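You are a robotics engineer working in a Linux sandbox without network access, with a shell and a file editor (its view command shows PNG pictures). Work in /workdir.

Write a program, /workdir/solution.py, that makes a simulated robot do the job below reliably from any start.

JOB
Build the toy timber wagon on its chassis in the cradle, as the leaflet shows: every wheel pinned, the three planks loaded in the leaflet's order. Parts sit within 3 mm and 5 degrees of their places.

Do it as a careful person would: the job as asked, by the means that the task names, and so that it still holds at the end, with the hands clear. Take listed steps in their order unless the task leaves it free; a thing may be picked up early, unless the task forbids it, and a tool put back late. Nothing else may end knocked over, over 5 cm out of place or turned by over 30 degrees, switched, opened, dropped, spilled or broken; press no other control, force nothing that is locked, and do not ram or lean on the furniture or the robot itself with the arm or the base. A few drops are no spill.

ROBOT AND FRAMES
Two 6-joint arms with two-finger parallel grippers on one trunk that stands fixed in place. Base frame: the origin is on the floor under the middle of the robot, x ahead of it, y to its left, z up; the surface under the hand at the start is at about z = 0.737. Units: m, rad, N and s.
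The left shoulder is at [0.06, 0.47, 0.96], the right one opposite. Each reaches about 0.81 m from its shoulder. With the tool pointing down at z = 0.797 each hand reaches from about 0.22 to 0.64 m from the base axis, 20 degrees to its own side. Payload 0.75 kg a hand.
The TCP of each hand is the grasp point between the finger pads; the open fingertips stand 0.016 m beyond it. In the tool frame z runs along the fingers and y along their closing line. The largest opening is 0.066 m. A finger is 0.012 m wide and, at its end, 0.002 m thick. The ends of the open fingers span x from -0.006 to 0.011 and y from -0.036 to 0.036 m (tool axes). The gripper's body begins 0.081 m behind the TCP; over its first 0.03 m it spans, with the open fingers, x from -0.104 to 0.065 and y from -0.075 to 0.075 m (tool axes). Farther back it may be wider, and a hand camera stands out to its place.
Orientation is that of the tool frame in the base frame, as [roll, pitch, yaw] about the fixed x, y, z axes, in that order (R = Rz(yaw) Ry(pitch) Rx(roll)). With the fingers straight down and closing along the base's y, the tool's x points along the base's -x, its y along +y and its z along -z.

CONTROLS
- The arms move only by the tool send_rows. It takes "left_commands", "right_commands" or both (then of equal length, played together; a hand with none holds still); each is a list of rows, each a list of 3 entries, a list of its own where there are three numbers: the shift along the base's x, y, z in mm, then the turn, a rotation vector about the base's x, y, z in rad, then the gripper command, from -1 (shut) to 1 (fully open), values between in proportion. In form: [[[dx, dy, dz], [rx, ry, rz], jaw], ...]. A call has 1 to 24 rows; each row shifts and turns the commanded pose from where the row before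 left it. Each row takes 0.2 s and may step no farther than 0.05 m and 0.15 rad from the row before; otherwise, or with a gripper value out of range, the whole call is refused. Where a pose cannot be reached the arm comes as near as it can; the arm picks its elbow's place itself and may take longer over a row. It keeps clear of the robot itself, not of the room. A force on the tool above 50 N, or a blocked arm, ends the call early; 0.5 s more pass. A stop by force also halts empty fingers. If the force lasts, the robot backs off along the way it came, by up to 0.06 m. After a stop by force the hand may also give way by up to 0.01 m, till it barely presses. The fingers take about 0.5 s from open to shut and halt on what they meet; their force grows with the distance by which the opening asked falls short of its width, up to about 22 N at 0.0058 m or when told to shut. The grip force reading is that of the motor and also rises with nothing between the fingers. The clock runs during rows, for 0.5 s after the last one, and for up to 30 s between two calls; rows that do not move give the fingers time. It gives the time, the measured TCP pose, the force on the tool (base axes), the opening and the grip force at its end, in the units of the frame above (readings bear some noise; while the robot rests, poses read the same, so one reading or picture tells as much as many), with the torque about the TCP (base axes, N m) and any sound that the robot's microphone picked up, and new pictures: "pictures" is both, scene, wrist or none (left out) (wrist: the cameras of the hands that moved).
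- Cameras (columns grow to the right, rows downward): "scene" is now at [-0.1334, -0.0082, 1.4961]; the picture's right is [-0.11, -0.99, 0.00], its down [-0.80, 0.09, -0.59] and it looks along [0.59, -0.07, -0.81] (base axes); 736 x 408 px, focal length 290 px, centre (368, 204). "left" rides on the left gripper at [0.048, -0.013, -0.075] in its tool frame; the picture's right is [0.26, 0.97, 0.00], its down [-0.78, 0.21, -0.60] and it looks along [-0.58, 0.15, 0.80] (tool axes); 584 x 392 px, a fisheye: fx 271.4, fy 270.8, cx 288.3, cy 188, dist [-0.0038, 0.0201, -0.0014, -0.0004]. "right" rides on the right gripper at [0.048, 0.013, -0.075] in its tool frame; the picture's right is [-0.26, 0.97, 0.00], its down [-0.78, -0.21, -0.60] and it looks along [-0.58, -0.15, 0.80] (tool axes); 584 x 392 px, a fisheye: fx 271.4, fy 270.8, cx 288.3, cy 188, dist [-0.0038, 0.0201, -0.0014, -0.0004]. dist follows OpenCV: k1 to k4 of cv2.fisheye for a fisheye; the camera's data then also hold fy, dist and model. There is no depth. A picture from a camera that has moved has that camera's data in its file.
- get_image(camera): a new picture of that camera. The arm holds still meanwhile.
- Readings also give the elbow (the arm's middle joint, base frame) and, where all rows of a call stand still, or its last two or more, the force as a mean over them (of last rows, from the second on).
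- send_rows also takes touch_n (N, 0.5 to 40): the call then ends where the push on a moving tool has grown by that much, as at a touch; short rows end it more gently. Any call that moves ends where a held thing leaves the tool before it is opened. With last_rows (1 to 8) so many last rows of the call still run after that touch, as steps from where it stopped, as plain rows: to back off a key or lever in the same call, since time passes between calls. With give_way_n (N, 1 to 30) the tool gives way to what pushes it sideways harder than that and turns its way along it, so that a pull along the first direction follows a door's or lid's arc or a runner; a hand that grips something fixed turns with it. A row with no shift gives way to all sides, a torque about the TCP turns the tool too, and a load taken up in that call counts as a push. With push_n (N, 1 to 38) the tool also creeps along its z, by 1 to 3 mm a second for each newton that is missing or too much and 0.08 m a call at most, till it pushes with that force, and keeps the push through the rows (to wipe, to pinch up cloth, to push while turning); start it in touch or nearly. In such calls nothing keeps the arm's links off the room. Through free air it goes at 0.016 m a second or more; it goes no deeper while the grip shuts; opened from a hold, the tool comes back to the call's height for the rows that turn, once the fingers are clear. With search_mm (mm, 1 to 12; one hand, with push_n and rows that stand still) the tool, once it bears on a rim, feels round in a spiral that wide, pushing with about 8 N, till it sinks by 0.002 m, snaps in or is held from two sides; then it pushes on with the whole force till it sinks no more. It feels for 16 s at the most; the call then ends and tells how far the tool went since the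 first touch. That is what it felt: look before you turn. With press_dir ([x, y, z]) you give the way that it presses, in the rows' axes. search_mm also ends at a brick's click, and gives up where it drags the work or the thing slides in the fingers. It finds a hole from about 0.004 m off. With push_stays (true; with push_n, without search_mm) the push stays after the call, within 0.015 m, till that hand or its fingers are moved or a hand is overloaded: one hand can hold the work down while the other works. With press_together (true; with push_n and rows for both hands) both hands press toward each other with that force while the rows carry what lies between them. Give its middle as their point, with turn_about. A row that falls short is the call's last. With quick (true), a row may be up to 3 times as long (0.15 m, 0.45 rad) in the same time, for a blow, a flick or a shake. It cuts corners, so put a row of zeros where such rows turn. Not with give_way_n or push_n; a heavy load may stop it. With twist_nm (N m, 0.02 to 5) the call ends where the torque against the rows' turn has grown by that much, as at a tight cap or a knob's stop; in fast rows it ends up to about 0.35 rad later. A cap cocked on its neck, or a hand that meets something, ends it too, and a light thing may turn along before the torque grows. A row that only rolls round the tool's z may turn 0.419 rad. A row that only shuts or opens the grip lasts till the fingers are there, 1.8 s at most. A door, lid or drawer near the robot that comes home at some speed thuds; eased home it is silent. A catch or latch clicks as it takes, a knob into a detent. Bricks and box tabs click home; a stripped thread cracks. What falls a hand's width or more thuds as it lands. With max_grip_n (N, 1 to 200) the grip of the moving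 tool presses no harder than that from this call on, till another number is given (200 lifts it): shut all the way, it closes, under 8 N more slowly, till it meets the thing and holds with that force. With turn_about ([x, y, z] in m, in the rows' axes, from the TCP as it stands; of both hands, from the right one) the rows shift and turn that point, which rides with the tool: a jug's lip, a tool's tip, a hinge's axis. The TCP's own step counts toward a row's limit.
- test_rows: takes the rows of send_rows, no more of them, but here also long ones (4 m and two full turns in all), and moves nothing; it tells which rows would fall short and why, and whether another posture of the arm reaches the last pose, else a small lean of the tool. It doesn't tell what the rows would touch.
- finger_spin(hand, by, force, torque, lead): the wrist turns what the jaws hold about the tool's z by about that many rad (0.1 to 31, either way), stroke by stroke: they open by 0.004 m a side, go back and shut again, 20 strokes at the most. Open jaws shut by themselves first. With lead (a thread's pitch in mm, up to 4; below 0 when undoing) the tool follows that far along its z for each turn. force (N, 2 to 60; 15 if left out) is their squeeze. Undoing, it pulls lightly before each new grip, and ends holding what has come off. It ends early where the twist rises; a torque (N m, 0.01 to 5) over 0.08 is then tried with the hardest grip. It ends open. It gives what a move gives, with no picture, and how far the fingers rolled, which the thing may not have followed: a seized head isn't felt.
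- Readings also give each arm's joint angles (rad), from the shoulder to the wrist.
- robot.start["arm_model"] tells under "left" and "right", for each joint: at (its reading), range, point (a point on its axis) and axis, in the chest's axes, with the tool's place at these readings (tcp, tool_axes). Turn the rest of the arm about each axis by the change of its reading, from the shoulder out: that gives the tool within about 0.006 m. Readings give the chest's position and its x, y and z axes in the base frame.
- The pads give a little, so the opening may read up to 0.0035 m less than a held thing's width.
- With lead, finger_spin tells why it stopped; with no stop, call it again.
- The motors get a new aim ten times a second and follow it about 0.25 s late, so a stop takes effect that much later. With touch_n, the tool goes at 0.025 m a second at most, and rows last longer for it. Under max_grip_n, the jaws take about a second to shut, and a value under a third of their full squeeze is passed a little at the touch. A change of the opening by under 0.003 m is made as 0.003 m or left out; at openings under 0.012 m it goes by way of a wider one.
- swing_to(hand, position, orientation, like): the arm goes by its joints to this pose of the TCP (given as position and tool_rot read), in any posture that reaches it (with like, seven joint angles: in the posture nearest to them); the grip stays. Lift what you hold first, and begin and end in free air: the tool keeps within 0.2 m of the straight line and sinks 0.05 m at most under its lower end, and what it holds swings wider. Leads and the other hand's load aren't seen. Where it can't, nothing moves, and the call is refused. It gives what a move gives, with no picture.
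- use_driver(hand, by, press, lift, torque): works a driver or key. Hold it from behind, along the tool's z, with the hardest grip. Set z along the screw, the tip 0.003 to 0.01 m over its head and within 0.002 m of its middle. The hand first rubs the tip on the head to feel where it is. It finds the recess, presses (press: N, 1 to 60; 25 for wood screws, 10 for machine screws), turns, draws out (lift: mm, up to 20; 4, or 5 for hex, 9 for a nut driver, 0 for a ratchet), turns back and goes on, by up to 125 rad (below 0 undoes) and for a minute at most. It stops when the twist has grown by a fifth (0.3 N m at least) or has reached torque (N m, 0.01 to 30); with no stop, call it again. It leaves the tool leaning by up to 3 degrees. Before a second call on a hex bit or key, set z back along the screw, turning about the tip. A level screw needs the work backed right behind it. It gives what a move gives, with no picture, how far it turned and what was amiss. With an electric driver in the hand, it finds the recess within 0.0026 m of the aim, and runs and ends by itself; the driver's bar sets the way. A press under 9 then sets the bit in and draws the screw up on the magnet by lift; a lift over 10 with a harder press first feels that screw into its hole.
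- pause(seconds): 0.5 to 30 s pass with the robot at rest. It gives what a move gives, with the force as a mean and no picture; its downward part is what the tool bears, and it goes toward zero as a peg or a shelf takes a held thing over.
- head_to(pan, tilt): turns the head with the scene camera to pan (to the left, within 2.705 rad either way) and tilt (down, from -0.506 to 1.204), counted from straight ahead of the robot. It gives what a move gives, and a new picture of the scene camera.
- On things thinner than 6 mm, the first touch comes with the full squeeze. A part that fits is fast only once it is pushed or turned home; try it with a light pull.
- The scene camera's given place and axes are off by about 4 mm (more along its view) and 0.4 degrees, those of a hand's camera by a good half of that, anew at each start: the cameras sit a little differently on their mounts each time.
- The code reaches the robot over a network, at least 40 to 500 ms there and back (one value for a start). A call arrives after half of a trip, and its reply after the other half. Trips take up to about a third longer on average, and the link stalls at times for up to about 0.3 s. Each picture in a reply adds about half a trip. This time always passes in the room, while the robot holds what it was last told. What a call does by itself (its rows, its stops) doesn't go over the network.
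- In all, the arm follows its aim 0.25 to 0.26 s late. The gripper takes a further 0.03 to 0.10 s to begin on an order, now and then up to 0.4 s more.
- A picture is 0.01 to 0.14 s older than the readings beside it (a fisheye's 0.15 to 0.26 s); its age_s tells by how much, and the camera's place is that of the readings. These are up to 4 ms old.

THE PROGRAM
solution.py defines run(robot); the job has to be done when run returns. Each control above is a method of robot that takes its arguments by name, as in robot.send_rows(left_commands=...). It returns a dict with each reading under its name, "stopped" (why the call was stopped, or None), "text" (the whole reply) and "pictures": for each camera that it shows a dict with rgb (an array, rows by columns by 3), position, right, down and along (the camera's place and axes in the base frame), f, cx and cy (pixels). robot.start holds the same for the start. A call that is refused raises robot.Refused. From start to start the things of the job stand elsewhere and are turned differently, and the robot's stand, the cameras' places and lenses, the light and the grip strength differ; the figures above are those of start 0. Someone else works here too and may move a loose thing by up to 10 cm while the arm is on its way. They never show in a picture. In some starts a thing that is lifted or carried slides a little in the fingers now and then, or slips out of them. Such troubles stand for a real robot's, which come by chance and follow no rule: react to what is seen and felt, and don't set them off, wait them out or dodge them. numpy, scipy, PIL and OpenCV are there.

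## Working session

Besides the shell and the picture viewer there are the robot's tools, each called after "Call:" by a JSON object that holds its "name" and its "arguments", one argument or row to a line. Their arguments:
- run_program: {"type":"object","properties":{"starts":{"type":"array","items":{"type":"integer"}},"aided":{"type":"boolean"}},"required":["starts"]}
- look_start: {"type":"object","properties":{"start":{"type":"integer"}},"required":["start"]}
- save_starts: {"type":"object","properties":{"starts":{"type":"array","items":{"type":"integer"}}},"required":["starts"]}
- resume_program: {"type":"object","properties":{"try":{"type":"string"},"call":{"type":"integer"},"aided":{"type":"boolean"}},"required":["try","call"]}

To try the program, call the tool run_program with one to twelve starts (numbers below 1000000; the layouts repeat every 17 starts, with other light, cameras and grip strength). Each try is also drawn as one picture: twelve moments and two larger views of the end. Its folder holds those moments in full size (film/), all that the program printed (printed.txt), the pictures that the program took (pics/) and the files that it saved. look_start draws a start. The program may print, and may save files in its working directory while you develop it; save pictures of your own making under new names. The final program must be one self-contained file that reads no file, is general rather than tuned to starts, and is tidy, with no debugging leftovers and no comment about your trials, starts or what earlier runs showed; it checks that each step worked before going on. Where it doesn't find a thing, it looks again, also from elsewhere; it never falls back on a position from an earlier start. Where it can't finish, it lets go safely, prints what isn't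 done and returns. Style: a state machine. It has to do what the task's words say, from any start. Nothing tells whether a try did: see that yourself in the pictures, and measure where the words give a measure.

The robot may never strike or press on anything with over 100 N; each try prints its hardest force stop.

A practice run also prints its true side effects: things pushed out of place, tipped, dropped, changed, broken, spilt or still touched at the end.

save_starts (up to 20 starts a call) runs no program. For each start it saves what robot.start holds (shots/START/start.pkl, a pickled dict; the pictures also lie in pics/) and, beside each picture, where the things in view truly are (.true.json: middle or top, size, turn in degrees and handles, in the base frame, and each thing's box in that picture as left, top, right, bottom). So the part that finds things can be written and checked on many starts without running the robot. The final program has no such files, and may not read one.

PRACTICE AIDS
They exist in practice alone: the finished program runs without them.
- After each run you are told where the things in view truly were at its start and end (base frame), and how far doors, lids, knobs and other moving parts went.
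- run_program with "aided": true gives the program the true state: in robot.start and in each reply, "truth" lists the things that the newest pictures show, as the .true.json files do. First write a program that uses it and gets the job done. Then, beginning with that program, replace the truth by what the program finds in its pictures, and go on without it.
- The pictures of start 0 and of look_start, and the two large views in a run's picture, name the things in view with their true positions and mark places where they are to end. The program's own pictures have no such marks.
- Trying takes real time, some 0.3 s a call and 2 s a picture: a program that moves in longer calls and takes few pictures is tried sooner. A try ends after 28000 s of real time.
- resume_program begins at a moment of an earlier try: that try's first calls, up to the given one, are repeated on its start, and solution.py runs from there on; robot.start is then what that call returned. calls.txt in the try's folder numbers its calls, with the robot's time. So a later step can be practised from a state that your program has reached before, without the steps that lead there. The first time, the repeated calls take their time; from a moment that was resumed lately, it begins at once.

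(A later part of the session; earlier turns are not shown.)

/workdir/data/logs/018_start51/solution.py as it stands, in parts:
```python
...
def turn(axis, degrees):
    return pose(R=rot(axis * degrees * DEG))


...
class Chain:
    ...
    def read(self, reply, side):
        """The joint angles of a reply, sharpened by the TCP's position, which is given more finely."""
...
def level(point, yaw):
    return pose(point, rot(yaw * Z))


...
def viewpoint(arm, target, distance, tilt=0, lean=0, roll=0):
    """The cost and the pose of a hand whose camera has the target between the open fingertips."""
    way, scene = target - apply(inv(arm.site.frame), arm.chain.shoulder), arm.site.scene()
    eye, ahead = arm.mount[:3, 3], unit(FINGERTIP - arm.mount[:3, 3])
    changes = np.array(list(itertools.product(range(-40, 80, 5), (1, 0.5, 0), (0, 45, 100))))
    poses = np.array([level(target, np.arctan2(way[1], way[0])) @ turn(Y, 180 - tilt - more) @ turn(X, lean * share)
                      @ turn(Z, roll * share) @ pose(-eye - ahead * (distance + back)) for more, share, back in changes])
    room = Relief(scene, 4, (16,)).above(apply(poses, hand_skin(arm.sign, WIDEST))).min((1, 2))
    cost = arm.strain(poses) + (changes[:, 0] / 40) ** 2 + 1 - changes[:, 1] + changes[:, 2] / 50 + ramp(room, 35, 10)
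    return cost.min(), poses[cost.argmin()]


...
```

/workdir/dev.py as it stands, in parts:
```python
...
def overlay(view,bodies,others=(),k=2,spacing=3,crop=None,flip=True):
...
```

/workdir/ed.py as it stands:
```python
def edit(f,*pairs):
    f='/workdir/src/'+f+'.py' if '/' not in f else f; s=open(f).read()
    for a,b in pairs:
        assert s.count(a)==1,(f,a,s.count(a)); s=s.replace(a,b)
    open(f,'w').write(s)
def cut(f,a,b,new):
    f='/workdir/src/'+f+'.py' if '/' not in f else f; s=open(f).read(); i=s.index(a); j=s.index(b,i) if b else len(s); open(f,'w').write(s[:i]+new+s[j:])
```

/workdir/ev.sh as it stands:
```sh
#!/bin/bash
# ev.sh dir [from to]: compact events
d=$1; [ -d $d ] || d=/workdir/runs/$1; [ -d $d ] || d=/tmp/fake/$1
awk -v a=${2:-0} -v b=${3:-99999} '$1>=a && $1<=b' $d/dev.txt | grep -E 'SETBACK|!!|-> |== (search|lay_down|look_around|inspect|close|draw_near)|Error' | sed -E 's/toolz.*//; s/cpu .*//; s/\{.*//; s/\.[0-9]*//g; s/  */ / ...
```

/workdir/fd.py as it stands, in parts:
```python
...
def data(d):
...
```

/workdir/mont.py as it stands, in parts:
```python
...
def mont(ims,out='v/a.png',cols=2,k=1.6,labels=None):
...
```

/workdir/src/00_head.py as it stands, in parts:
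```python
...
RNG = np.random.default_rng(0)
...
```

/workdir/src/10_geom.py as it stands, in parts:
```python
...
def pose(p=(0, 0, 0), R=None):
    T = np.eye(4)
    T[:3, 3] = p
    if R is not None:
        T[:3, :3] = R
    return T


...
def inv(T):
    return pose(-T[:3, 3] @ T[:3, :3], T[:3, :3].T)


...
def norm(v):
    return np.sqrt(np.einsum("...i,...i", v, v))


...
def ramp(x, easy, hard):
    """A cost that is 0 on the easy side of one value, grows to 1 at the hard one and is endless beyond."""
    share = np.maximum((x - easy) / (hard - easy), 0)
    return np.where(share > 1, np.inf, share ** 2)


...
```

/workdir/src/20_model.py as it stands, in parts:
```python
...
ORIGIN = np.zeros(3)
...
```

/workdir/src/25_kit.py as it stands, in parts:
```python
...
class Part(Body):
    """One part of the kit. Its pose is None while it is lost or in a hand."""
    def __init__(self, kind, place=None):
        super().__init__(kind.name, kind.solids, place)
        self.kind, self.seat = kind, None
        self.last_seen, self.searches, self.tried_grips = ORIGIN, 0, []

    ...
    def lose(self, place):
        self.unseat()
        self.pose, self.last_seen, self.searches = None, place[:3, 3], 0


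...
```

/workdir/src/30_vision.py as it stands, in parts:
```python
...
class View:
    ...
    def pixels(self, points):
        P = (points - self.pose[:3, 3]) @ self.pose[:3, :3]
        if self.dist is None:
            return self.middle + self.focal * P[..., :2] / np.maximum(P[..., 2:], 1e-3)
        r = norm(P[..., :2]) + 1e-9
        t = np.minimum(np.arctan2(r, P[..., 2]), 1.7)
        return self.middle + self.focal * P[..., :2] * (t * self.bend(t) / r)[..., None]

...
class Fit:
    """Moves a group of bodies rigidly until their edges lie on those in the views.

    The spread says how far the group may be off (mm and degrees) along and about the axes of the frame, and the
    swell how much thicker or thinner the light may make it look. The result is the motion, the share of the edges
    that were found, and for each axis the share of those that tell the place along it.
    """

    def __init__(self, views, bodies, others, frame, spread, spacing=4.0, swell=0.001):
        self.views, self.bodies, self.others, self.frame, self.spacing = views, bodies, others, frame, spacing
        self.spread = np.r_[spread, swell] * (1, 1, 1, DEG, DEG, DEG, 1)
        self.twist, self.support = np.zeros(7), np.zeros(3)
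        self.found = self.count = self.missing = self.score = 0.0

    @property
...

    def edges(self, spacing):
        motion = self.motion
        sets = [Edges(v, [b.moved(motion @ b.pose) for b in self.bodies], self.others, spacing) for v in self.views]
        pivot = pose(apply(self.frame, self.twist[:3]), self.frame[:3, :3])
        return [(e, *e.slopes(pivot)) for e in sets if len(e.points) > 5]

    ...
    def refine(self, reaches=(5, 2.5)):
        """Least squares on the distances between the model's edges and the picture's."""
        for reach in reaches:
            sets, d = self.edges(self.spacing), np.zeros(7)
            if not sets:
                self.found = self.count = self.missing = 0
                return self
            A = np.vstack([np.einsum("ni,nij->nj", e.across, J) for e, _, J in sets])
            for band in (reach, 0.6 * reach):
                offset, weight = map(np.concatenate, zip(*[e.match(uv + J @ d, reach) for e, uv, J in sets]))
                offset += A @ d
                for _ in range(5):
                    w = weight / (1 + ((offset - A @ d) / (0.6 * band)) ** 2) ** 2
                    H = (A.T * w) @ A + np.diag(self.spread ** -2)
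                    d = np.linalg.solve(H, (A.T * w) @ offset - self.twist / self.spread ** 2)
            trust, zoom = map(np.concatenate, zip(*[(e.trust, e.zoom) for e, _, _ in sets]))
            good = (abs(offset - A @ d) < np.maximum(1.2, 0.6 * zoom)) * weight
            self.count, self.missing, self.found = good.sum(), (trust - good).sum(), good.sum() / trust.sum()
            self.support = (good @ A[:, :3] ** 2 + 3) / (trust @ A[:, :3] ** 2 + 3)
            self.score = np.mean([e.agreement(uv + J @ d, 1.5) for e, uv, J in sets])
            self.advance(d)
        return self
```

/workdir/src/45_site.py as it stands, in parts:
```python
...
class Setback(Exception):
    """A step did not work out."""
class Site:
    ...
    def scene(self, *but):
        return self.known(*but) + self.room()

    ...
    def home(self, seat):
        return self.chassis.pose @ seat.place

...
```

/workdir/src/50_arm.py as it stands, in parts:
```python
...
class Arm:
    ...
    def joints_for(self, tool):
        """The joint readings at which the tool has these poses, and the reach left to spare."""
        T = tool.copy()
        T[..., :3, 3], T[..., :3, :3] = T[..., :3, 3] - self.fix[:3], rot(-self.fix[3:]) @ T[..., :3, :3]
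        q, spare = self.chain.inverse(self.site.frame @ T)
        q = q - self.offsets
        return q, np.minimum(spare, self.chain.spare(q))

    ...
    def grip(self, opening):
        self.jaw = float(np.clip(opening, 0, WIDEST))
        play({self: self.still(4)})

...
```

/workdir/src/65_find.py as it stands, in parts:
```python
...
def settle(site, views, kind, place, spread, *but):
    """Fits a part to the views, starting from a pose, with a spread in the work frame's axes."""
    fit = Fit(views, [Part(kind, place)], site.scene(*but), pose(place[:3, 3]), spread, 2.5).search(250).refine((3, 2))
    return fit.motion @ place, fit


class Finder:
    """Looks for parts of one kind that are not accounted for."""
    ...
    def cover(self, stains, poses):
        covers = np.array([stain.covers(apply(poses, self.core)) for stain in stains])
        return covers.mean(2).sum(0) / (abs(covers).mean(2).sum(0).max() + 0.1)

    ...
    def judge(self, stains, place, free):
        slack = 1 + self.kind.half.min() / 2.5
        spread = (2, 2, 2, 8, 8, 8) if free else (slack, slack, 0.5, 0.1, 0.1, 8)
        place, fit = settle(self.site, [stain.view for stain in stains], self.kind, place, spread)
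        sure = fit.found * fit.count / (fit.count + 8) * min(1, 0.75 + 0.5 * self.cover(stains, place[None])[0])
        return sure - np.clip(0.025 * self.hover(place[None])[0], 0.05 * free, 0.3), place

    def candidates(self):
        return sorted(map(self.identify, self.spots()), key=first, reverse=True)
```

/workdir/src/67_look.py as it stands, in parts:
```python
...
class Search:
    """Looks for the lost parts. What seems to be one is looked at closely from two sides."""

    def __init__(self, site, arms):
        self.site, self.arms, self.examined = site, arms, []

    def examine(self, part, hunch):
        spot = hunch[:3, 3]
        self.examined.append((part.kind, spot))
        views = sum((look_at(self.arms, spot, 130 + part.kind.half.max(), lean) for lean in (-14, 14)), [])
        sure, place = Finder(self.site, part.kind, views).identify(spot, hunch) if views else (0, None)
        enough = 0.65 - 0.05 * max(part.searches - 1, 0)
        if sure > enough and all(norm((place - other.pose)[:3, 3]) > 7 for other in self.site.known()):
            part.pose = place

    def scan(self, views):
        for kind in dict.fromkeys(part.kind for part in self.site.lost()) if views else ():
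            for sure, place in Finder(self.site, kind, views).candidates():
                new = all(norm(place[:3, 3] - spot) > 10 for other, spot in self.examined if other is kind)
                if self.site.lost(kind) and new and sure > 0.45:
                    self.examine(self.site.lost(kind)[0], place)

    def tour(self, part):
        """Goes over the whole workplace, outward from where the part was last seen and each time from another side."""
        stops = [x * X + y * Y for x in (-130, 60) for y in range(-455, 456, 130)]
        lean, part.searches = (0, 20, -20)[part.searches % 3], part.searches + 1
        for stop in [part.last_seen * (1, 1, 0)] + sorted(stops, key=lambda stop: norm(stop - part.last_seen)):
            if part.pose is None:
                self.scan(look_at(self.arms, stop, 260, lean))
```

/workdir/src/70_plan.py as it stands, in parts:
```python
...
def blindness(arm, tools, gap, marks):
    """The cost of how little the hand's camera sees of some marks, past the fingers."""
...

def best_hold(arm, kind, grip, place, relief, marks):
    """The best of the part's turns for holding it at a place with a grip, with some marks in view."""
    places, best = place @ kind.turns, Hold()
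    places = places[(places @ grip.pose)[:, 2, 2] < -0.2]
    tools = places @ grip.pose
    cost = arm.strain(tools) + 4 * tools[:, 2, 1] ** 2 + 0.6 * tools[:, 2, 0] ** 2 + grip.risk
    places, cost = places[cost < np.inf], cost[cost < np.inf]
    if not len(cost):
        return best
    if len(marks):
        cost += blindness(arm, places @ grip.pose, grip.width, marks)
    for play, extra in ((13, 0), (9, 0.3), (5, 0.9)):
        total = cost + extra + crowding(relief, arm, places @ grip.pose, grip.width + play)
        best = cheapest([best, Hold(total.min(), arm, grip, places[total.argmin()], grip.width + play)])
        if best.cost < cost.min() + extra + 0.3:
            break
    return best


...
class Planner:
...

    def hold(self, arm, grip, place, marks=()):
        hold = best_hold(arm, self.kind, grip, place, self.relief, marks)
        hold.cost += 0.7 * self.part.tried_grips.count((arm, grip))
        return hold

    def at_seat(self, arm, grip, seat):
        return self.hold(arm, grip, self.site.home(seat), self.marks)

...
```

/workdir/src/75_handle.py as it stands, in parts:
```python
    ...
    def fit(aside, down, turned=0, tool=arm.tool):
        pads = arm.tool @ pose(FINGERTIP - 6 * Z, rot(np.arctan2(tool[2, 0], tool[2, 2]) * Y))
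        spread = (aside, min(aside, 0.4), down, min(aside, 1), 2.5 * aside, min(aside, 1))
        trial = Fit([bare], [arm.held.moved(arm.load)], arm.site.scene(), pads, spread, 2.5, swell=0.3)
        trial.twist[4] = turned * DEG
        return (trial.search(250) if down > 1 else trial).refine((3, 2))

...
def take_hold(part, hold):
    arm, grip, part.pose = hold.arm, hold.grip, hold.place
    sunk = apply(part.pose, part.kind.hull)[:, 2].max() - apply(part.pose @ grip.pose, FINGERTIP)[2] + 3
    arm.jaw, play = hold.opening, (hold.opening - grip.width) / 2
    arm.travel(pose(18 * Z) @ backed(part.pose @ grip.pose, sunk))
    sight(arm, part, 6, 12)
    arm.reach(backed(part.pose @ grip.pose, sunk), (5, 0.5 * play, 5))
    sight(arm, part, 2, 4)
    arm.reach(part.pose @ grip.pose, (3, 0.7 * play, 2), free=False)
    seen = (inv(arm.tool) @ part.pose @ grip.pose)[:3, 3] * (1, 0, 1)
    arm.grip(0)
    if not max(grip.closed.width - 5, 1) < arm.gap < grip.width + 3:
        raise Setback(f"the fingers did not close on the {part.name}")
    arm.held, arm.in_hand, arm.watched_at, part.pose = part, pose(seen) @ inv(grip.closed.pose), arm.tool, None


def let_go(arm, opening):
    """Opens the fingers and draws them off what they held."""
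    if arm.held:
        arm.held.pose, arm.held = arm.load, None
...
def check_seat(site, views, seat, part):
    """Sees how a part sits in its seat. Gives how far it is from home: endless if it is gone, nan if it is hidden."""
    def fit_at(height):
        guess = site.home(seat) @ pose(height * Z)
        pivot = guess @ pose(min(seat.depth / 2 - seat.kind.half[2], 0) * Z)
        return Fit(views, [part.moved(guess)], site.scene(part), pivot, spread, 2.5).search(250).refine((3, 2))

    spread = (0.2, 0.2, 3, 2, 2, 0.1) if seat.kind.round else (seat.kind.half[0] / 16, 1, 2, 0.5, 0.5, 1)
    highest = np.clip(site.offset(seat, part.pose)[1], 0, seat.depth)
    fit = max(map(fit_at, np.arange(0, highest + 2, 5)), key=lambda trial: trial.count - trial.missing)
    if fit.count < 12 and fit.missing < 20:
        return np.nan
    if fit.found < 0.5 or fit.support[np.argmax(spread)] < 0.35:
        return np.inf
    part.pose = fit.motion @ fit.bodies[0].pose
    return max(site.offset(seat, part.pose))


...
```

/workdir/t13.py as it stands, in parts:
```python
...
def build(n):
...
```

```bash
cd /workdir && cat > e.py <<'E'
from ed import *
edit('30_vision',("""            self.support = (good @ A[:, :3] ** 2 + 3) / (trust @ A[:, :3] ** 2 + 3)
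""","""            self.hold = [(A[:, :3].T * share) @ A[:, :3] + 3 * np.eye(3) for share in (good, trust)]
"""),
("self.twist, self.support = np.zeros(7), np.zeros(3)","self.twist, self.hold = np.zeros(7), [np.zeros((3, 3)), np.eye(3)]"),
("""The result is the motion, the share of the edges
    that were found, and for each axis the share of those that tell the place along it.
""","""The result is the motion, and the share of the
    edges that were found.
"""),
("""    def edges(self, spacing):
        motion = self.motion
""","""    def support(self, axis):
        \"\"\"The share that was found of those edges that tell the place along an axis.\"\"\"
        found, expected = (axis @ hold @ axis for hold in self.hold)
        return found / expected

    def edges(self, spacing):
        motion = self.motion
"""))
edit('75_handle',("fit.support[np.argmax(spread)]","fit.support(np.eye(3)[np.argmax(spread)])"))
edit('65_find',("""        return sure - np.clip(""","""        sure *= min(1, 0.5 + min(map(fit.support, place[:3, :3].T)))
        return sure - np.clip("""))
E
python3 e.py; grep -n "support" src/*.py exp/hooks.py | cut -c1-140; for s in 1 4; do SEED=$s K=1 python3 fb.py | sed 's/array//g' | cut -c1-150; done;  V=1 python3 sb.py '01[78]*' | grep -v ' | '
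```

```text
src/30_vision.py:174:    def support(self, axis):
src/65_find.py:163:        sure *= min(1, 0.5 + min(map(fit.support, place[:3, :3].T)))
src/75_handle.py:112:    if fit.found < 0.5 or fit.support(np.eye(3)[np.argmax(spread)]) < 0.35:
data/logs/017_start22 bolster 0.69 [-189.  -73.   29.] [ 1.   0.3 -0. ] [([-27., 139.,  10.]), ([-164., -303.,   10.])]
bol 36 lowest [0.767 0.826 0.877 0.892 0.894 0.906 0.913 0.914] median 0.94 false 2 [0.687 0.49 ]
data/logs/017_start22 bolster 0.82 [-189.  -63.   27.] [ 0.9  0.5 -0. ] [([-27., 139.,  10.]), ([-164., -303.,   10.])]
data/logs/017_start40 bolster 0.72 [-189. -366.   -1.] [-0.   1.  -0.1] [([-59., 132.,  10.]), ([-112., -108.,   10.])]
bol 36 lowest [0.769 0.875 0.875 0.877 0.899 0.906 0.912 0.915] median 0.95 false 5 [0.817 0.721 0.516 0.479 0.477]
dark plank   one 3/3  two 2 (>.55: 2) wrong 0 /2  false 0
linchpin     one 14/16  two 10 (>.55: 10) wrong 0 /10  false 9
stake        one 40/52  two 24 (>.55: 30) wrong 1 /44  false 11
small wheel  one 15/15  two 10 (>.55: 10) wrong 0 /10  false 0
large wheel  one 15/15  two 10 (>.55: 10) wrong 0 /10  false 0
bolster      one 12/12  two 8 (>.55: 8) wrong 0 /8  false 0
```

```bash
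cd /workdir && cat > t48.py <<'E'
from fd import *
RNG.bit_generator.state=np.random.default_rng(4).bit_generator.state
site,V,T=data('data/logs/017_start22'); kind=site.parts[7].kind; F=Finder(site,kind,V)
J=[]; j0=F.judge
def judge(st,p,f):
    r=j0(st,p,f); J.append((r[0],r[1],st)); return r
F.judge=judge; C=F.candidates(); ims=[]
q,P,st=max([j for j in J if j[1][0,3]<-180 and abs(j[1][1,3]+63)<30],key=first)
fit=settle(site,[s.view for s in st],kind,P,[.1]*6)[1]; print(q,fit.found,fit.count,[fit.support(a) for a in P[:3,:3].T],F.cover(st,P[None]))
mont([overlay(s.view,[Part(kind,P)],site.scene(),k=2,crop=(s.view.pixels(P[:3,3]),80)) for s in st],cols=3,k=1)
E
python3 t48.py
```

```text
0.816694729601422 0.8622782201913798 121.01415068119847 [np.float64(0.6750282050064663), np.float64(0.6626437112390217), np.float64(0.9218701672827027)] [0.895]
```

View /workdir/v/a.png

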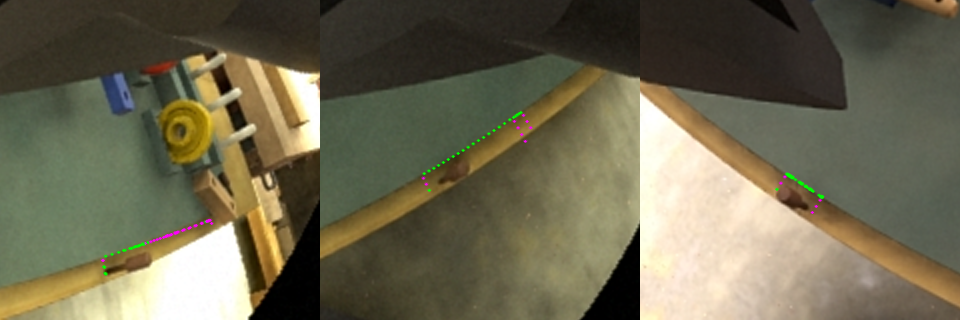

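```bash
cd /workdir && cat > e.py <<'E'
from ed import *
edit('30_vision',("self.hold = [(A","self.stiffness = [(A"),("self.twist, self.hold = np.zeros(7)","self.twist, self.stiffness = np.zeros(7)"),("axis @ hold @ axis for hold in self.hold","axis @ matrix @ axis for matrix in self.stiffness"))
edit('25_kit',("self.last_seen, self.searches, self.tried_grips = ORIGIN, 0, []","self.last_seen, self.searches, self.fumbles, self.tried_grips = ORIGIN, 0, 0, []"))
edit('75_handle',("""    if not max(grip.closed.width - 5, 1) < arm.gap < grip.width + 3:
        raise Setback(f"the fingers did not close on the {part.name}")
    arm.held, arm.in_hand, arm.watched_at, part.pose = part, pose(seen) @ inv(grip.closed.pose), arm.tool, None
""","""    if not max(grip.closed.width - 5, 1) < arm.gap < grip.width + 3:
        part.fumbles += 1
        if part.fumbles > 1 and arm.gap < 1:
            part.lose(part.pose)
        raise Setback(f"the fingers did not close on the {part.name}")
    arm.held, arm.in_hand, arm.watched_at = part, pose(seen) @ inv(grip.closed.pose), arm.tool
    part.pose, part.fumbles = None, 0
"""))
edit('67_look',("""        enough = 0.65 - 0.05 * max(part.searches - 1, 0)
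""","""        suspect = part.fumbles > 1 and part.searches < 2 and norm(spot - part.last_seen) < 50
        enough = 1 if suspect else 0.65 - 0.05 * max(part.searches - 1, 0)
"""),
("""    \"\"\"Looks for the lost parts. What seems to be one is looked at closely from two sides.\"\"\"
""","""    \"\"\"Looks for the lost parts. What seems to be one is looked at closely from two sides.

    A spot where the fingers closed on nothing is only believed again when the part is nowhere else.
    \"\"\"
"""))
edit('70_plan',("""def best_hold(arm, kind, grip, place, relief, marks):
    \"\"\"The best of the part's turns for holding it at a place with a grip, with some marks in view.\"\"\"
""","""def best_hold(arm, kind, grip, place, relief, marks=(), start=ORIGIN):
    \"\"\"The best of the part's turns for bringing it to a place from a start beside it, with some marks in view.\"\"\"
"""),
("""        cost += blindness(arm, places @ grip.pose, grip.width, marks)
""","""        cost += blindness(arm, places @ grip.pose, grip.width, marks)
        cost += ramp(arm.joints_for(pose(start) @ places @ grip.pose)[1], 10, 2)
"""),
("""    def hold(self, arm, grip, place, marks=()):
        hold = best_hold(arm, self.kind, grip, place, self.relief, marks)
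""","""    def hold(self, arm, grip, place, *demands):
        hold = best_hold(arm, self.kind, grip, place, self.relief, *demands)
"""),
("self.site.home(seat), self.marks)","self.site.home(seat), self.marks, seat.place[:3, 2] * (seat.depth + 6))"))
E
python3 e.py; cat t13.py; for r in 52 54 56 58; do echo == $r; ./ev.sh 018_start$r | grep -A4 '##' | grep -v '^--' | cut -c1-70 | paste -sd'|' ; done
```

```text
from sv import *
import sys
import os
V='-v' in sys.argv; XW=float(os.environ.get('XW',999))
def build(n):
    B,s,_=world(n); rep=pickle.load(open(f'shots/{n}/start.pkl','rb'))
    class R: start=rep
    b=Builder(R); site=b.site; site.set_up(level(B[:3,3],heading(B)),s)
    for t in things(n):
        p=apply(inv(B),np.array(t['centre'])*1000); yaw=t['yaw']-heading(B)/DEG
        if 'bols' in t['name']: P=pose((*p[:2],10*s))@turn(Z,yaw)
        elif 'linch' in t['name']: P=pose((*p[:2],5.45*s+(BENCH*s if p[2]<0 else 0)) if t['tilt']==90 else p)@turn(Z,yaw-90)@turn(Y,t['tilt'])@pose((0,0,10*s))
        else: continue
        next(q for q in site.parts if q.pose is None and q.name in t['name']).pose=P
    for p in site.lost(): p.pose=pose((100,-400,5))@turn(Y,90)
    return b
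if __name__=='__main__':
  for n in map(int,[a for a in sys.argv[1:] if a!='-v']):
    b=build(n); site=b.site; out=[]; t0=time.time()
    for k in range(40):
        try:
            st=b.choose()
            if st.__name__=='draw_near': site.frame=working_place(site); site.frame[0,3]=min(site.frame[0,3],max(XW,site.first_frame[0,3]-150)); b.drawn=True; continue
            if st.__name__=='plan': st=b.plan()
            if st.__name__!='pick': break
        except (Setback,ValueError) as e:
            seat=site.empty()[0]; p=site.loose(seat.kind)[0]; out.append('NOWAY %s %s'%(seat.name,p.pose[:3,3].round())); p.pose=site.home(seat); p.seat=seat; seat.part=p; continue
        h=b.hold; part=b.planner.part
        h2=b.planner.at_seat(h.arm,h.grip,b.seat) if b.seat else b.planner.to_put_down(h.arm,h.grip)
        bl=blindness(h.arm,(h2.place@h.grip.pose)[None],h.grip.width,b.planner.marks)[0] if b.seat else 0
        if V: print('%-14s'%part.name,part.pose[:2,3].round(),'->',b.seat.name if b.seat else (h2.place[:3,3].round(),h2.place[:3,2].round(1)),h.arm.side,'%.2f %.2f blind %.2f'%(h.cost,h2.cost,bl),'g',part.kind.grips.index(h.grip),'play %d %d'%(h.opening-h.grip.width,h2.opening-h.grip.width),(h.place@h.grip.pose)[:3,2].round(1),(h2.place@h.grip.pose)[:3,2].round(1))
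        out.append('%s%s%d%s%.0f%s'%(part.name.split()[-1][0],h.arm.side[0].upper(),part.kind.grips.index(h.grip),':' if b.seat else '~',h.cost,'b' if bl>1 else ''))
        part.pose=h2.place
        if b.seat: part.seat=b.seat; b.seat.part=part
    print(n,*out,'%.0fs'%(time.time()-t0),flush=True)
== 52
189 ## INJECT drop small wheel|191 == search clock 527 |197 small wheel [-96 197 29] -> front R wheel L c0 g0|220 small wheel [-107 -138 14] -> front L wheel L c4 g4|241 !! INJECT pull|253 ## the front L wheel is not home|253 small wheel [-36 61 30] -> front L wheel L c0 g0|265 large wheel [0 -197 36] -> rear R wheel R c0 g0|287 large wheel [-0 197 36] -> rear L wheel L c0 g0|314 pin [-40 -225 5] -> rear R pin R c1 g3|527 ## INJECT drop stake|529 == search clock 1310 |585 == search clock 1451 |611 stake [-0 -286 22] -> rear L stake R c1 g4|632 stake [-23 -327 39] -> rear R stake R c0 g2|669 ## INJECT drop stake|671 == search clock 1640 |681 stake [-110 -327 39] -> front L stake R c0 g2|702 stake [-61 -374 5] -> front R stake R c2 g10|724 dark plank [-48 279 13] -> dark plank L c1 g9
== 54
126 ## INJECT drop small wheel|128 == search clock 318 |134 small wheel [-99 205 30] -> front L wheel L c2 g0|153 large wheel [-0 -205 37] -> rear R wheel R c0 g0|175 large wheel [0 205 38] -> rear L wheel L c0 g0|361 ## INJECT drop bolster|363 == search clock 777 |369 bolster [-176 211 10] -> rear bolster L c2 g21|389 bolster [-175 -236 10] -> front bolster R c0 g9|415 stake [20 -341 41] -> rear L stake R c1 g3
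== 56
199 ## INJECT drop large wheel|201 == search clock 458 |207 large wheel [-0 -197 36] -> rear R wheel R c2 g0|229 large wheel [0 198 36] -> rear L wheel L c0 g0|256 pin [-127 47 5] -> rear R pin R c0 g5|397 ## the bolster is not where it was|397 == search clock 855 |404 bolster [-52 141 9] -> rear bolster L c1 g21|426 bolster [-162 -300 9] -> front bolster R c0 g13|442 ## INJECT drop bolster|444 == search clock 951 |451 bolster [-170 -280 10] -> None R c4 g79|469 bolster [87 -151 38] -> front bolster R c0 g18|493 stake [19 -328 39] -> rear L stake R c1 g3|506 ## INJECT drop stake|508 == search clock 1069 |519 stake [11 -288 27] -> rear L stake R c1 g4|539 stake [-24 -328 39] -> rear R stake R c0 g7|565 stake [-67 -328 39] -> front L stake R c0 g2
== 58
161 ## INJECT drop small wheel|163 == search clock 389 |169 small wheel [-90 171 20] -> front L wheel L c3 g6|190 large wheel [-0 -198 36] -> rear R wheel R c0 g0|215 large wheel [0 198 36] -> rear L wheel L c0 g0|446 ## INJECT drop stake|448 == search clock 958 |490 == search clock 1050 |503 stake [-24 -330 39] -> rear L stake R c1 g3|535 stake [-67 -330 39] -> rear R stake R c1 g7|548 ## INJECT drop stake|550 == search clock 1158 |560 stake [-111 -330 39] -> rear R stake R c1 g7|585 stake [1 -404 5] -> front L stake R c1 g2|609 stake [-11 -375 4] -> front R stake R c1 g10|612 ## the stake is not where it was|612 == search clock 1278 |623 stake [-30 -403 5] -> front R stake R c0 g2|645 dark plank [-48 281 13] -> dark plank L c0 g9|679 pale plank [-48 357 13] -> pale plank L c0 g13
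```

```bash
cd /workdir && sed -i "s/if st.__name__!='pick': break/if st.__name__ not in('pick','review'): break/" t13.py && export OMP_NUM_THREADS=1 OPENBLAS_NUM_THREADS=1 && (python3 t13.py 0 1 2 3 4 5 6 7 8 > /tmp/a.txt & python3 t13.py 9 10 11 12 13 14 15 16 > /tmp/b.txt; wait); cat /tmp/a.txt /tmp/b.txt
```

```text
9 wR0:1 wL0:1 wR0:1 wL0:0 lR4:1 lR12:4 lR43~3 lL3:1 lR21~5 lL4:1 bL11:1 bR13:1 sR3:2 sR3:1 sR2:0 sR1:0 pL7:1 pL13:1 pL13:1 15s
10 lR40~3 wR0:1 wL0:1 wR0:1 wL0:0 lR4:1 lR4:2 lR41~1 lL4:1 lR44~2 lL4:1 bL20:1 bR9:0 sR3:1 sR2:1 sR2:0 sR1:0 pL9:1 pL13:1 pL13:1 14s
11 wR0:1 wL0:1 wR0:1 wL0:0 lR4:1 lR10:2 lR42~1 lL4:1 lR41~2 lL4:1 bL23:2 bR51~3 bR8:0 sR3:1 sR3:1 sR2:0 sR1:0 pL9:1 pL13:1 pL13:1 15s
12 wR0:1 wL0:1 wR0:1 wL0:0 lR3:1 lR3:1 lR41~1 lL4:1 lR42~1 lL3:1 bL21:1 bL7:0 sR3:2 sR7:1 sR2:0 sR1:0 pL9:1 pL13:1 pL13:1 13s
13 lR43~1 wR0:1 wL0:1 wR0:1 wL0:0 lR5:1 lR4:3 lL42~1 lL3:1 lR21~8 lL3:3 bL15:1 bL8:0 sR3:2 sR3:1 sR2:0 sR1:0 pL9:1 pL13:1 pL13:1 16s
14 bR5~0 lR42~1 wR0:1 wL0:1 wR0:1 wL0:0 lR4:1 lR4:1 lR11~2 lL4:1 lR127~5 lL4:1 bR18:2 bL6:0 sR3:1 sR2:1 sR2:0 sR1:0 pL13:1 pL13:1 pL13:1 17s
15 wR0:1 wL0:1 wR0:1 wL0:0 lR4:1 lR4:3 lL44~1 lL4:1 lR13~5 lL4:1 bL29:3 bR13:1 sR3:2 sR3:1 sR2:0 sR1:0 pL13:2 pL13:1 pL19:1 12s
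16 wR0:1 wL0:1 wR0:1 wL0:0 lR4:1 lR43~1 lR3:1 lR15~2 lL5:1 lR43~2 lL4:1 bL13:1 bR14:1 sR3:2 sR3:1 sR2:0 sR1:0 pL9:1 pL13:1 pL13:1 16sTraceback (most recent call last):
  File "/workdir/t13.py", line 32, in <module>
    out.append('%s%s%d%s%.0f%s'%(part.name.split()[-1][0],h.arm.side[0].upper(),part.kind.grips.index(h.grip),':' if b.seat else '~',h.cost,'b' if bl>1 else ''))
                                                                                ~~~~~~~~~~~~~~~~~~~~~^^^^^^^^
ValueError: <dev.Grip object at 0x7f99f56eacf0> is not in list
```

```bash
cd /workdir && sed -i "s/part.kind.grips.index(h.grip)/(part.kind.grips+[h.grip]).index(h.grip)/g" t13.py && export OMP_NUM_THREADS=1 OPENBLAS_NUM_THREADS=1 && (python3 t13.py 0 1 2 3  > /tmp/a.txt & python3 t13.py 4 5 6 7 8 > /tmp/b.txt; wait); cat /tmp/a.txt /tmp/b.txt
```

```text
0 lR165~8 wR0:1 wL0:1 wR0:1 wL0:0 lR3:1 lR4:2 lL4:2 lR43~1 lL3:1 bL23:3 bL7:0 sR3:1 sR2:1 sR2:0 sR1:0 pL13:1 pL13:1 pL13:1 12s
1 lR41~1 bR2~0 wR0:1 wL0:1 wR0:1 wL0:0 lR4:2 lR11:5 lL82~3 lL4:1 lR13~7 lL4:1 bR16:2 bL6:0 sR3:1 sR2:1 sR2:0 sR1:0 pL9:1 pL13:1 pL13:1 20s
2 bL5~0 wR0:1 wL0:1 wR0:1 wL0:0 lR4:1 lR3:1 lL42~1 lL4:1 lR128~3 lL3:1 bL13:1 bL6:0 sR3:2 sR3:1 sR2:0 sR1:0 pL9:1 pL13:1 pL13:1 15s
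3 wR0:1 wL0:1 wR0:1 wL0:0 lR4:1 lR4:2 lR44~1 lL4:1 lR57~3 lL4:1 bL21:2 bR9:1 sR3:2 sR7:1 sR2:0 sR1:0 pL13:1 pL13:1 pL15:1 14s
4 wR0:1 wL0:1 wR0:0 wL0:0 lR5:2 lR12:4 lR42~2 lL4:1 lR128~4 lL4:1 bR14:2 bL6:0 sR7:1 sR2:1 sR2:0 sR1:0 pL9:1 pL13:1 pL12:2 17s
5 lL8~1 bL11~0 wR0:1 wL0:1 wR0:1 wL0:0 lR5:1 lR4:3 lR41~1 lL4:1 lR42~2 lL4:1 bL15:1 bR9:1 sR3:2 sR7:1 sR2:0 sR1:0 pL9:1 pL13:1 pL13:1 15s
6 bL2~0 lR42~2 wR0:1 wL0:1 wR0:1 wL0:0 lR4:1 lR4:2 lR13~2 lL3:1 lR4~4 lL4:1 bL14:1 bR12:1 sR3:2 sR7:1 sR2:0 sR1:0 pL9:1 pL13:1 pL13:1 17s
7 wR0:1 wL0:1 wR0:1 wL0:0 lR4:1 lR4:2 lR41~1 lL4:1 lR44~1 lL4:1 bL19:1 bR13:1 sR3:2 sR3:1 sR2:0 sR1:0 pL9:1 pL13:1 pL13:1 14s
8 lL8~1 bR4~0 wR0:1 wL0:1 wR0:1 wL0:0 lR5:1 lR3:3 lR12~7 lL4:1 lR27~8 12s
```

```bash
cd /workdir && sed -i "s/if st.__name__ not in('pick','review'): break/if st.__name__ not in('pick','review'): out.append(st.__name__); break/" t13.py && python3 t13.py 8 -v | cut -c1-150 | tail -12; SRC=/workdir/old/src018 python3 t13.py 8; python3 - <<'E'
import sys; sys.argv=['x']
from t13 import *
b=build(8); print([(p.name,p.pose[:3,3].round()) for p in b.site.parts if not p.kind.berths])
E
```

```text
linchpin       [-178.  -33.] -> (array([-122.,   50.,    5.]), array([-1.,  0.,  0.])) left 1.44 1.27 blind 0.00 g 8 play 13 13 [ 0.5 -0.2 -0.9] [ 0.9
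bolster        [ -38. -117.] -> (array([-122., -126.,    9.]), array([0., 0., 1.])) right 0.48 0.46 blind 0.00 g 4 play 12 12 [ 0.  0. -1.] [ 0.  0. -
small wheel    [ -93. -190.] -> front right wheel right 0.78 0.76 blind 0.00 g 0 play 13 13 [-0. -0. -1.] [ 0.9 -0.  -0.5]
small wheel    [-93. 190.] -> front left wheel left 0.77 0.76 blind 0.02 g 0 play 13 13 [-0. -0. -1.] [-0.  0. -1.]
large wheel    [   0. -190.] -> rear right wheel right 0.63 0.61 blind 0.04 g 0 play 13 13 [-0. -0. -1.] [ 0.5 -0.  -0.9]
large wheel    [  0. 190.] -> rear left wheel left 0.31 0.31 blind 0.03 g 0 play 13 13 [-0. -0. -1.] [ 0.5 -0.  -0.9]
linchpin       [ -54. -154.] -> rear right linchpin right 1.39 0.62 blind 0.01 g 5 play 13 13 [-0.5 -0.2 -0.9] [-0.2  0.9 -0.5]
linchpin       [-122.   50.] -> front right linchpin right 2.71 0.58 blind 0.16 g 3 play 9 13 [ 0.6  0.1 -0.8] [-0.1  0.8 -0.6]
linchpin       [-151. -303.] -> (array([-106.,  106.,    5.]), array([-0.7, -0.7,  0. ])) right 7.45 5.02 blind 0.00 g 12 play 13 13 [-0.4  0.1 -0.9] 
linchpin       [-106.  106.] -> rear left linchpin left 0.79 0.49 blind 0.01 g 4 play 13 13 [ 0.4  0.4 -0.8] [ 0.3 -0.8 -0.6]
8 lL8~1 bR4~0 wR0:1 wL0:1 wR0:1 wL0:0 lR5:1 lR3:3 lR12~7 lL4:1 lR27~8 search 13s
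[('bolster', array([-155., -216.,    9.])), ('bolster', array([ -38., -117.,    9.])), ('linchpin', array([-151., -303.,    5.])), ('linchpin', array([-178.,  -33.,   15.])), ('linchpin', array([-136., -282.,    5.])), ('linchpin', array([ -54., -154.,    5.]))]Traceback (most recent call last):
  File "/workdir/t13.py", line 31, in <module>
    if V: print('%-14s'%part.name,part.pose[:2,3].round(),'->',b.seat.name if b.seat else (h2.place[:3,3].round(),h2.place[:3,2].round(1)),h.arm.side,'%.2f %.2f blind %.2f'%(h.cost,h2.cost,bl),'g',(part.kind.grips+[h.grip]).index(h.grip),'play %d %d'%(h.opening-h.grip.width,h2.opening-h.grip.width),(h.place@h.grip.pose)[:3,2].round(1),(h2.place@h.grip.pose)[:3,2].round(1))
                                                                                           ~~~~~~~~^^^^^^
TypeError: 'NoneType' object is not subscriptable
```

```bash
cd /workdir && sed -i 's/b.planner.to_put_down(h.arm,h.grip)/b.planner.to_put_down(h.arm,h.grip.closed)/' t13.py; cat src/*.py > solution.py && awk 'length>120{print FILENAME": "FNR": "length}' src/*.py; python3 -m pyflakes solution.py 2>&1 | head; python3 - <<'E'
import re,ast
s=open('/workdir/solution.py').read(); t=ast.parse(s)
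N={n.name for n in ast.walk(t) if isinstance(n,(ast.FunctionDef,ast.ClassDef))}|{n.attr for n in ast.walk(t) if isinstance(n,ast.Attribute) and isinstance(n.ctx,ast.Store)}|{n.id for n in ast.walk(t) if isinstance(n,ast.Name) and isinstance(n.ctx,ast.Store)}
L={n.attr for n in ast.walk(t) if isinstance(n,ast.Attribute) and isinstance(n.ctx,ast.Load)}|{n.id for n in ast.walk(t) if isinstance(n,ast.Name) and isinstance(n.ctx,ast.Load)}
print('unused',N-L)
E
(timeout 570 python3 fake.py 8 1 > /tmp/f1.txt 2>&1 & timeout 570 python3 fake.py 14 2 0.02 0.003 > /tmp/f2.txt 2>&1; wait); cat /tmp/f1.txt /tmp/f2.txt | cut -c1-120
```

```text
src/60_survey.py: 58: 121
python3.13: No module named pyflakes
unused {'_'}
FAKE fell linchpin [-122.   58.    5.] [-1.  0.  0.]
FAKE fell bolster [-122. -126.    9.] [0. 0. 1.]
FAKE fell linchpin [-106.  106.    5.] [-0.71  0.71  0.  ]
Setback: the linchpin does not show in the fingers
FAKE fell linchpin [  28. -108.    5.] [0.69 0.72 0.  ]
FAKE fell linchpin [-106.  106.    5.] [0.71 0.71 0.  ]
The wagon is built.
['8', '1'] FAKE seated 17 board 5.0 208s
FAKE fell bolster [-130.   58.   10.] [0. 0. 1.]
FAKE fell small wheel [-112. -142.   14.] [ 0.  0. -1.]
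Setback: dropped
FAKE fell large wheel [  86. -159.   14.] [-0. -0. -1.]
Setback: dropped
FAKE fell linchpin [-114. -118.    5.] [-0.71  0.71  0.  ]
FAKE fell linchpin [-114. -118.    5.] [-0.71  0.71  0.  ]
FAKE fell bolster [136. -30.  39.] [ 0.44 -0.9   0.  ]
Setback: dropped
Setback: no way was found to fit the front bolster
Setback: no way was found to fit the front bolster
Setback: no way was found to fit the front bolster
Setback: no way was found to fit the front bolster
Setback: no way was found to fit the front bolster
Setback: no way was found to fit the front bolster
Setback: no way was found to fit the front bolster
Setback: no way was found to fit the front bolster
Setback: no way was found to fit the front bolster
Setback: no way was found to fit the front bolster
Setback: no way was found to fit the front bolster
Setback: no way was found to fit the front bolster
Not done: front bolster, rear left stake, rear right stake, front left stake, front right stake, dark plank, pale plank,
  loose dark plank (array([-49., 284.,  14.]), array([0., 0., 1.]))
  loose pale plank (array([-49., 360.,  14.]), array([0., 0., 1.]))
  loose reddish plank (array([105., 264.,  14.]), array([0., 0., 1.]))
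  loose bolster (array([136., -30.,  39.]), array([ 0.44, -0.9 ,  0.  ]))
  loose stake (array([-112., -333.,   40.]), array([0., 0., 1.]))
  loose stake (array([ -68., -333.,   40.]), array([0., 0., 1.]))
  loose stake (array([ -24., -333.,   40.]), array([0., 0., 1.]))
  loose stake (array([  20., -333.,   40.]), array([0., 0., 1.]))
['14', '2', '0.02', '0.003'] FAKE seated 9 board 7.0 240s
```

```bash
cd /workdir && cat > e.py <<'E'
from ed import *
edit('60_survey',("""    poses = np.array([level(target, np.arctan2(way[1], way[0])) @ turn(Y, 180 - tilt - more) @ turn(X, lean * share)
                      @ turn(Z, roll * share) @ pose(-eye - ahead * (distance + back)) for more, share, back in changes])
""","""    facing = level(target, np.arctan2(way[1], way[0]))
    poses = np.array([facing @ turn(Y, 180 - tilt - more) @ turn(X, lean * share) @ turn(Z, roll * share)
                      @ pose(-eye - ahead * (distance + back)) for more, share, back in changes])
"""))
E
python3 e.py; cat src/*.py > solution.py; awk 'length>120' solution.py; python3 -c "import ast;ast.parse(open('solution.py').read())"; timeout 100 python3 fake.py 9 1 | head -3; rm -rf runs/018*; cp -r src old/src019
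```

```text
FAKE fell linchpin [-122.  -62.    5.] [-0.71  0.71  0.  ]
```

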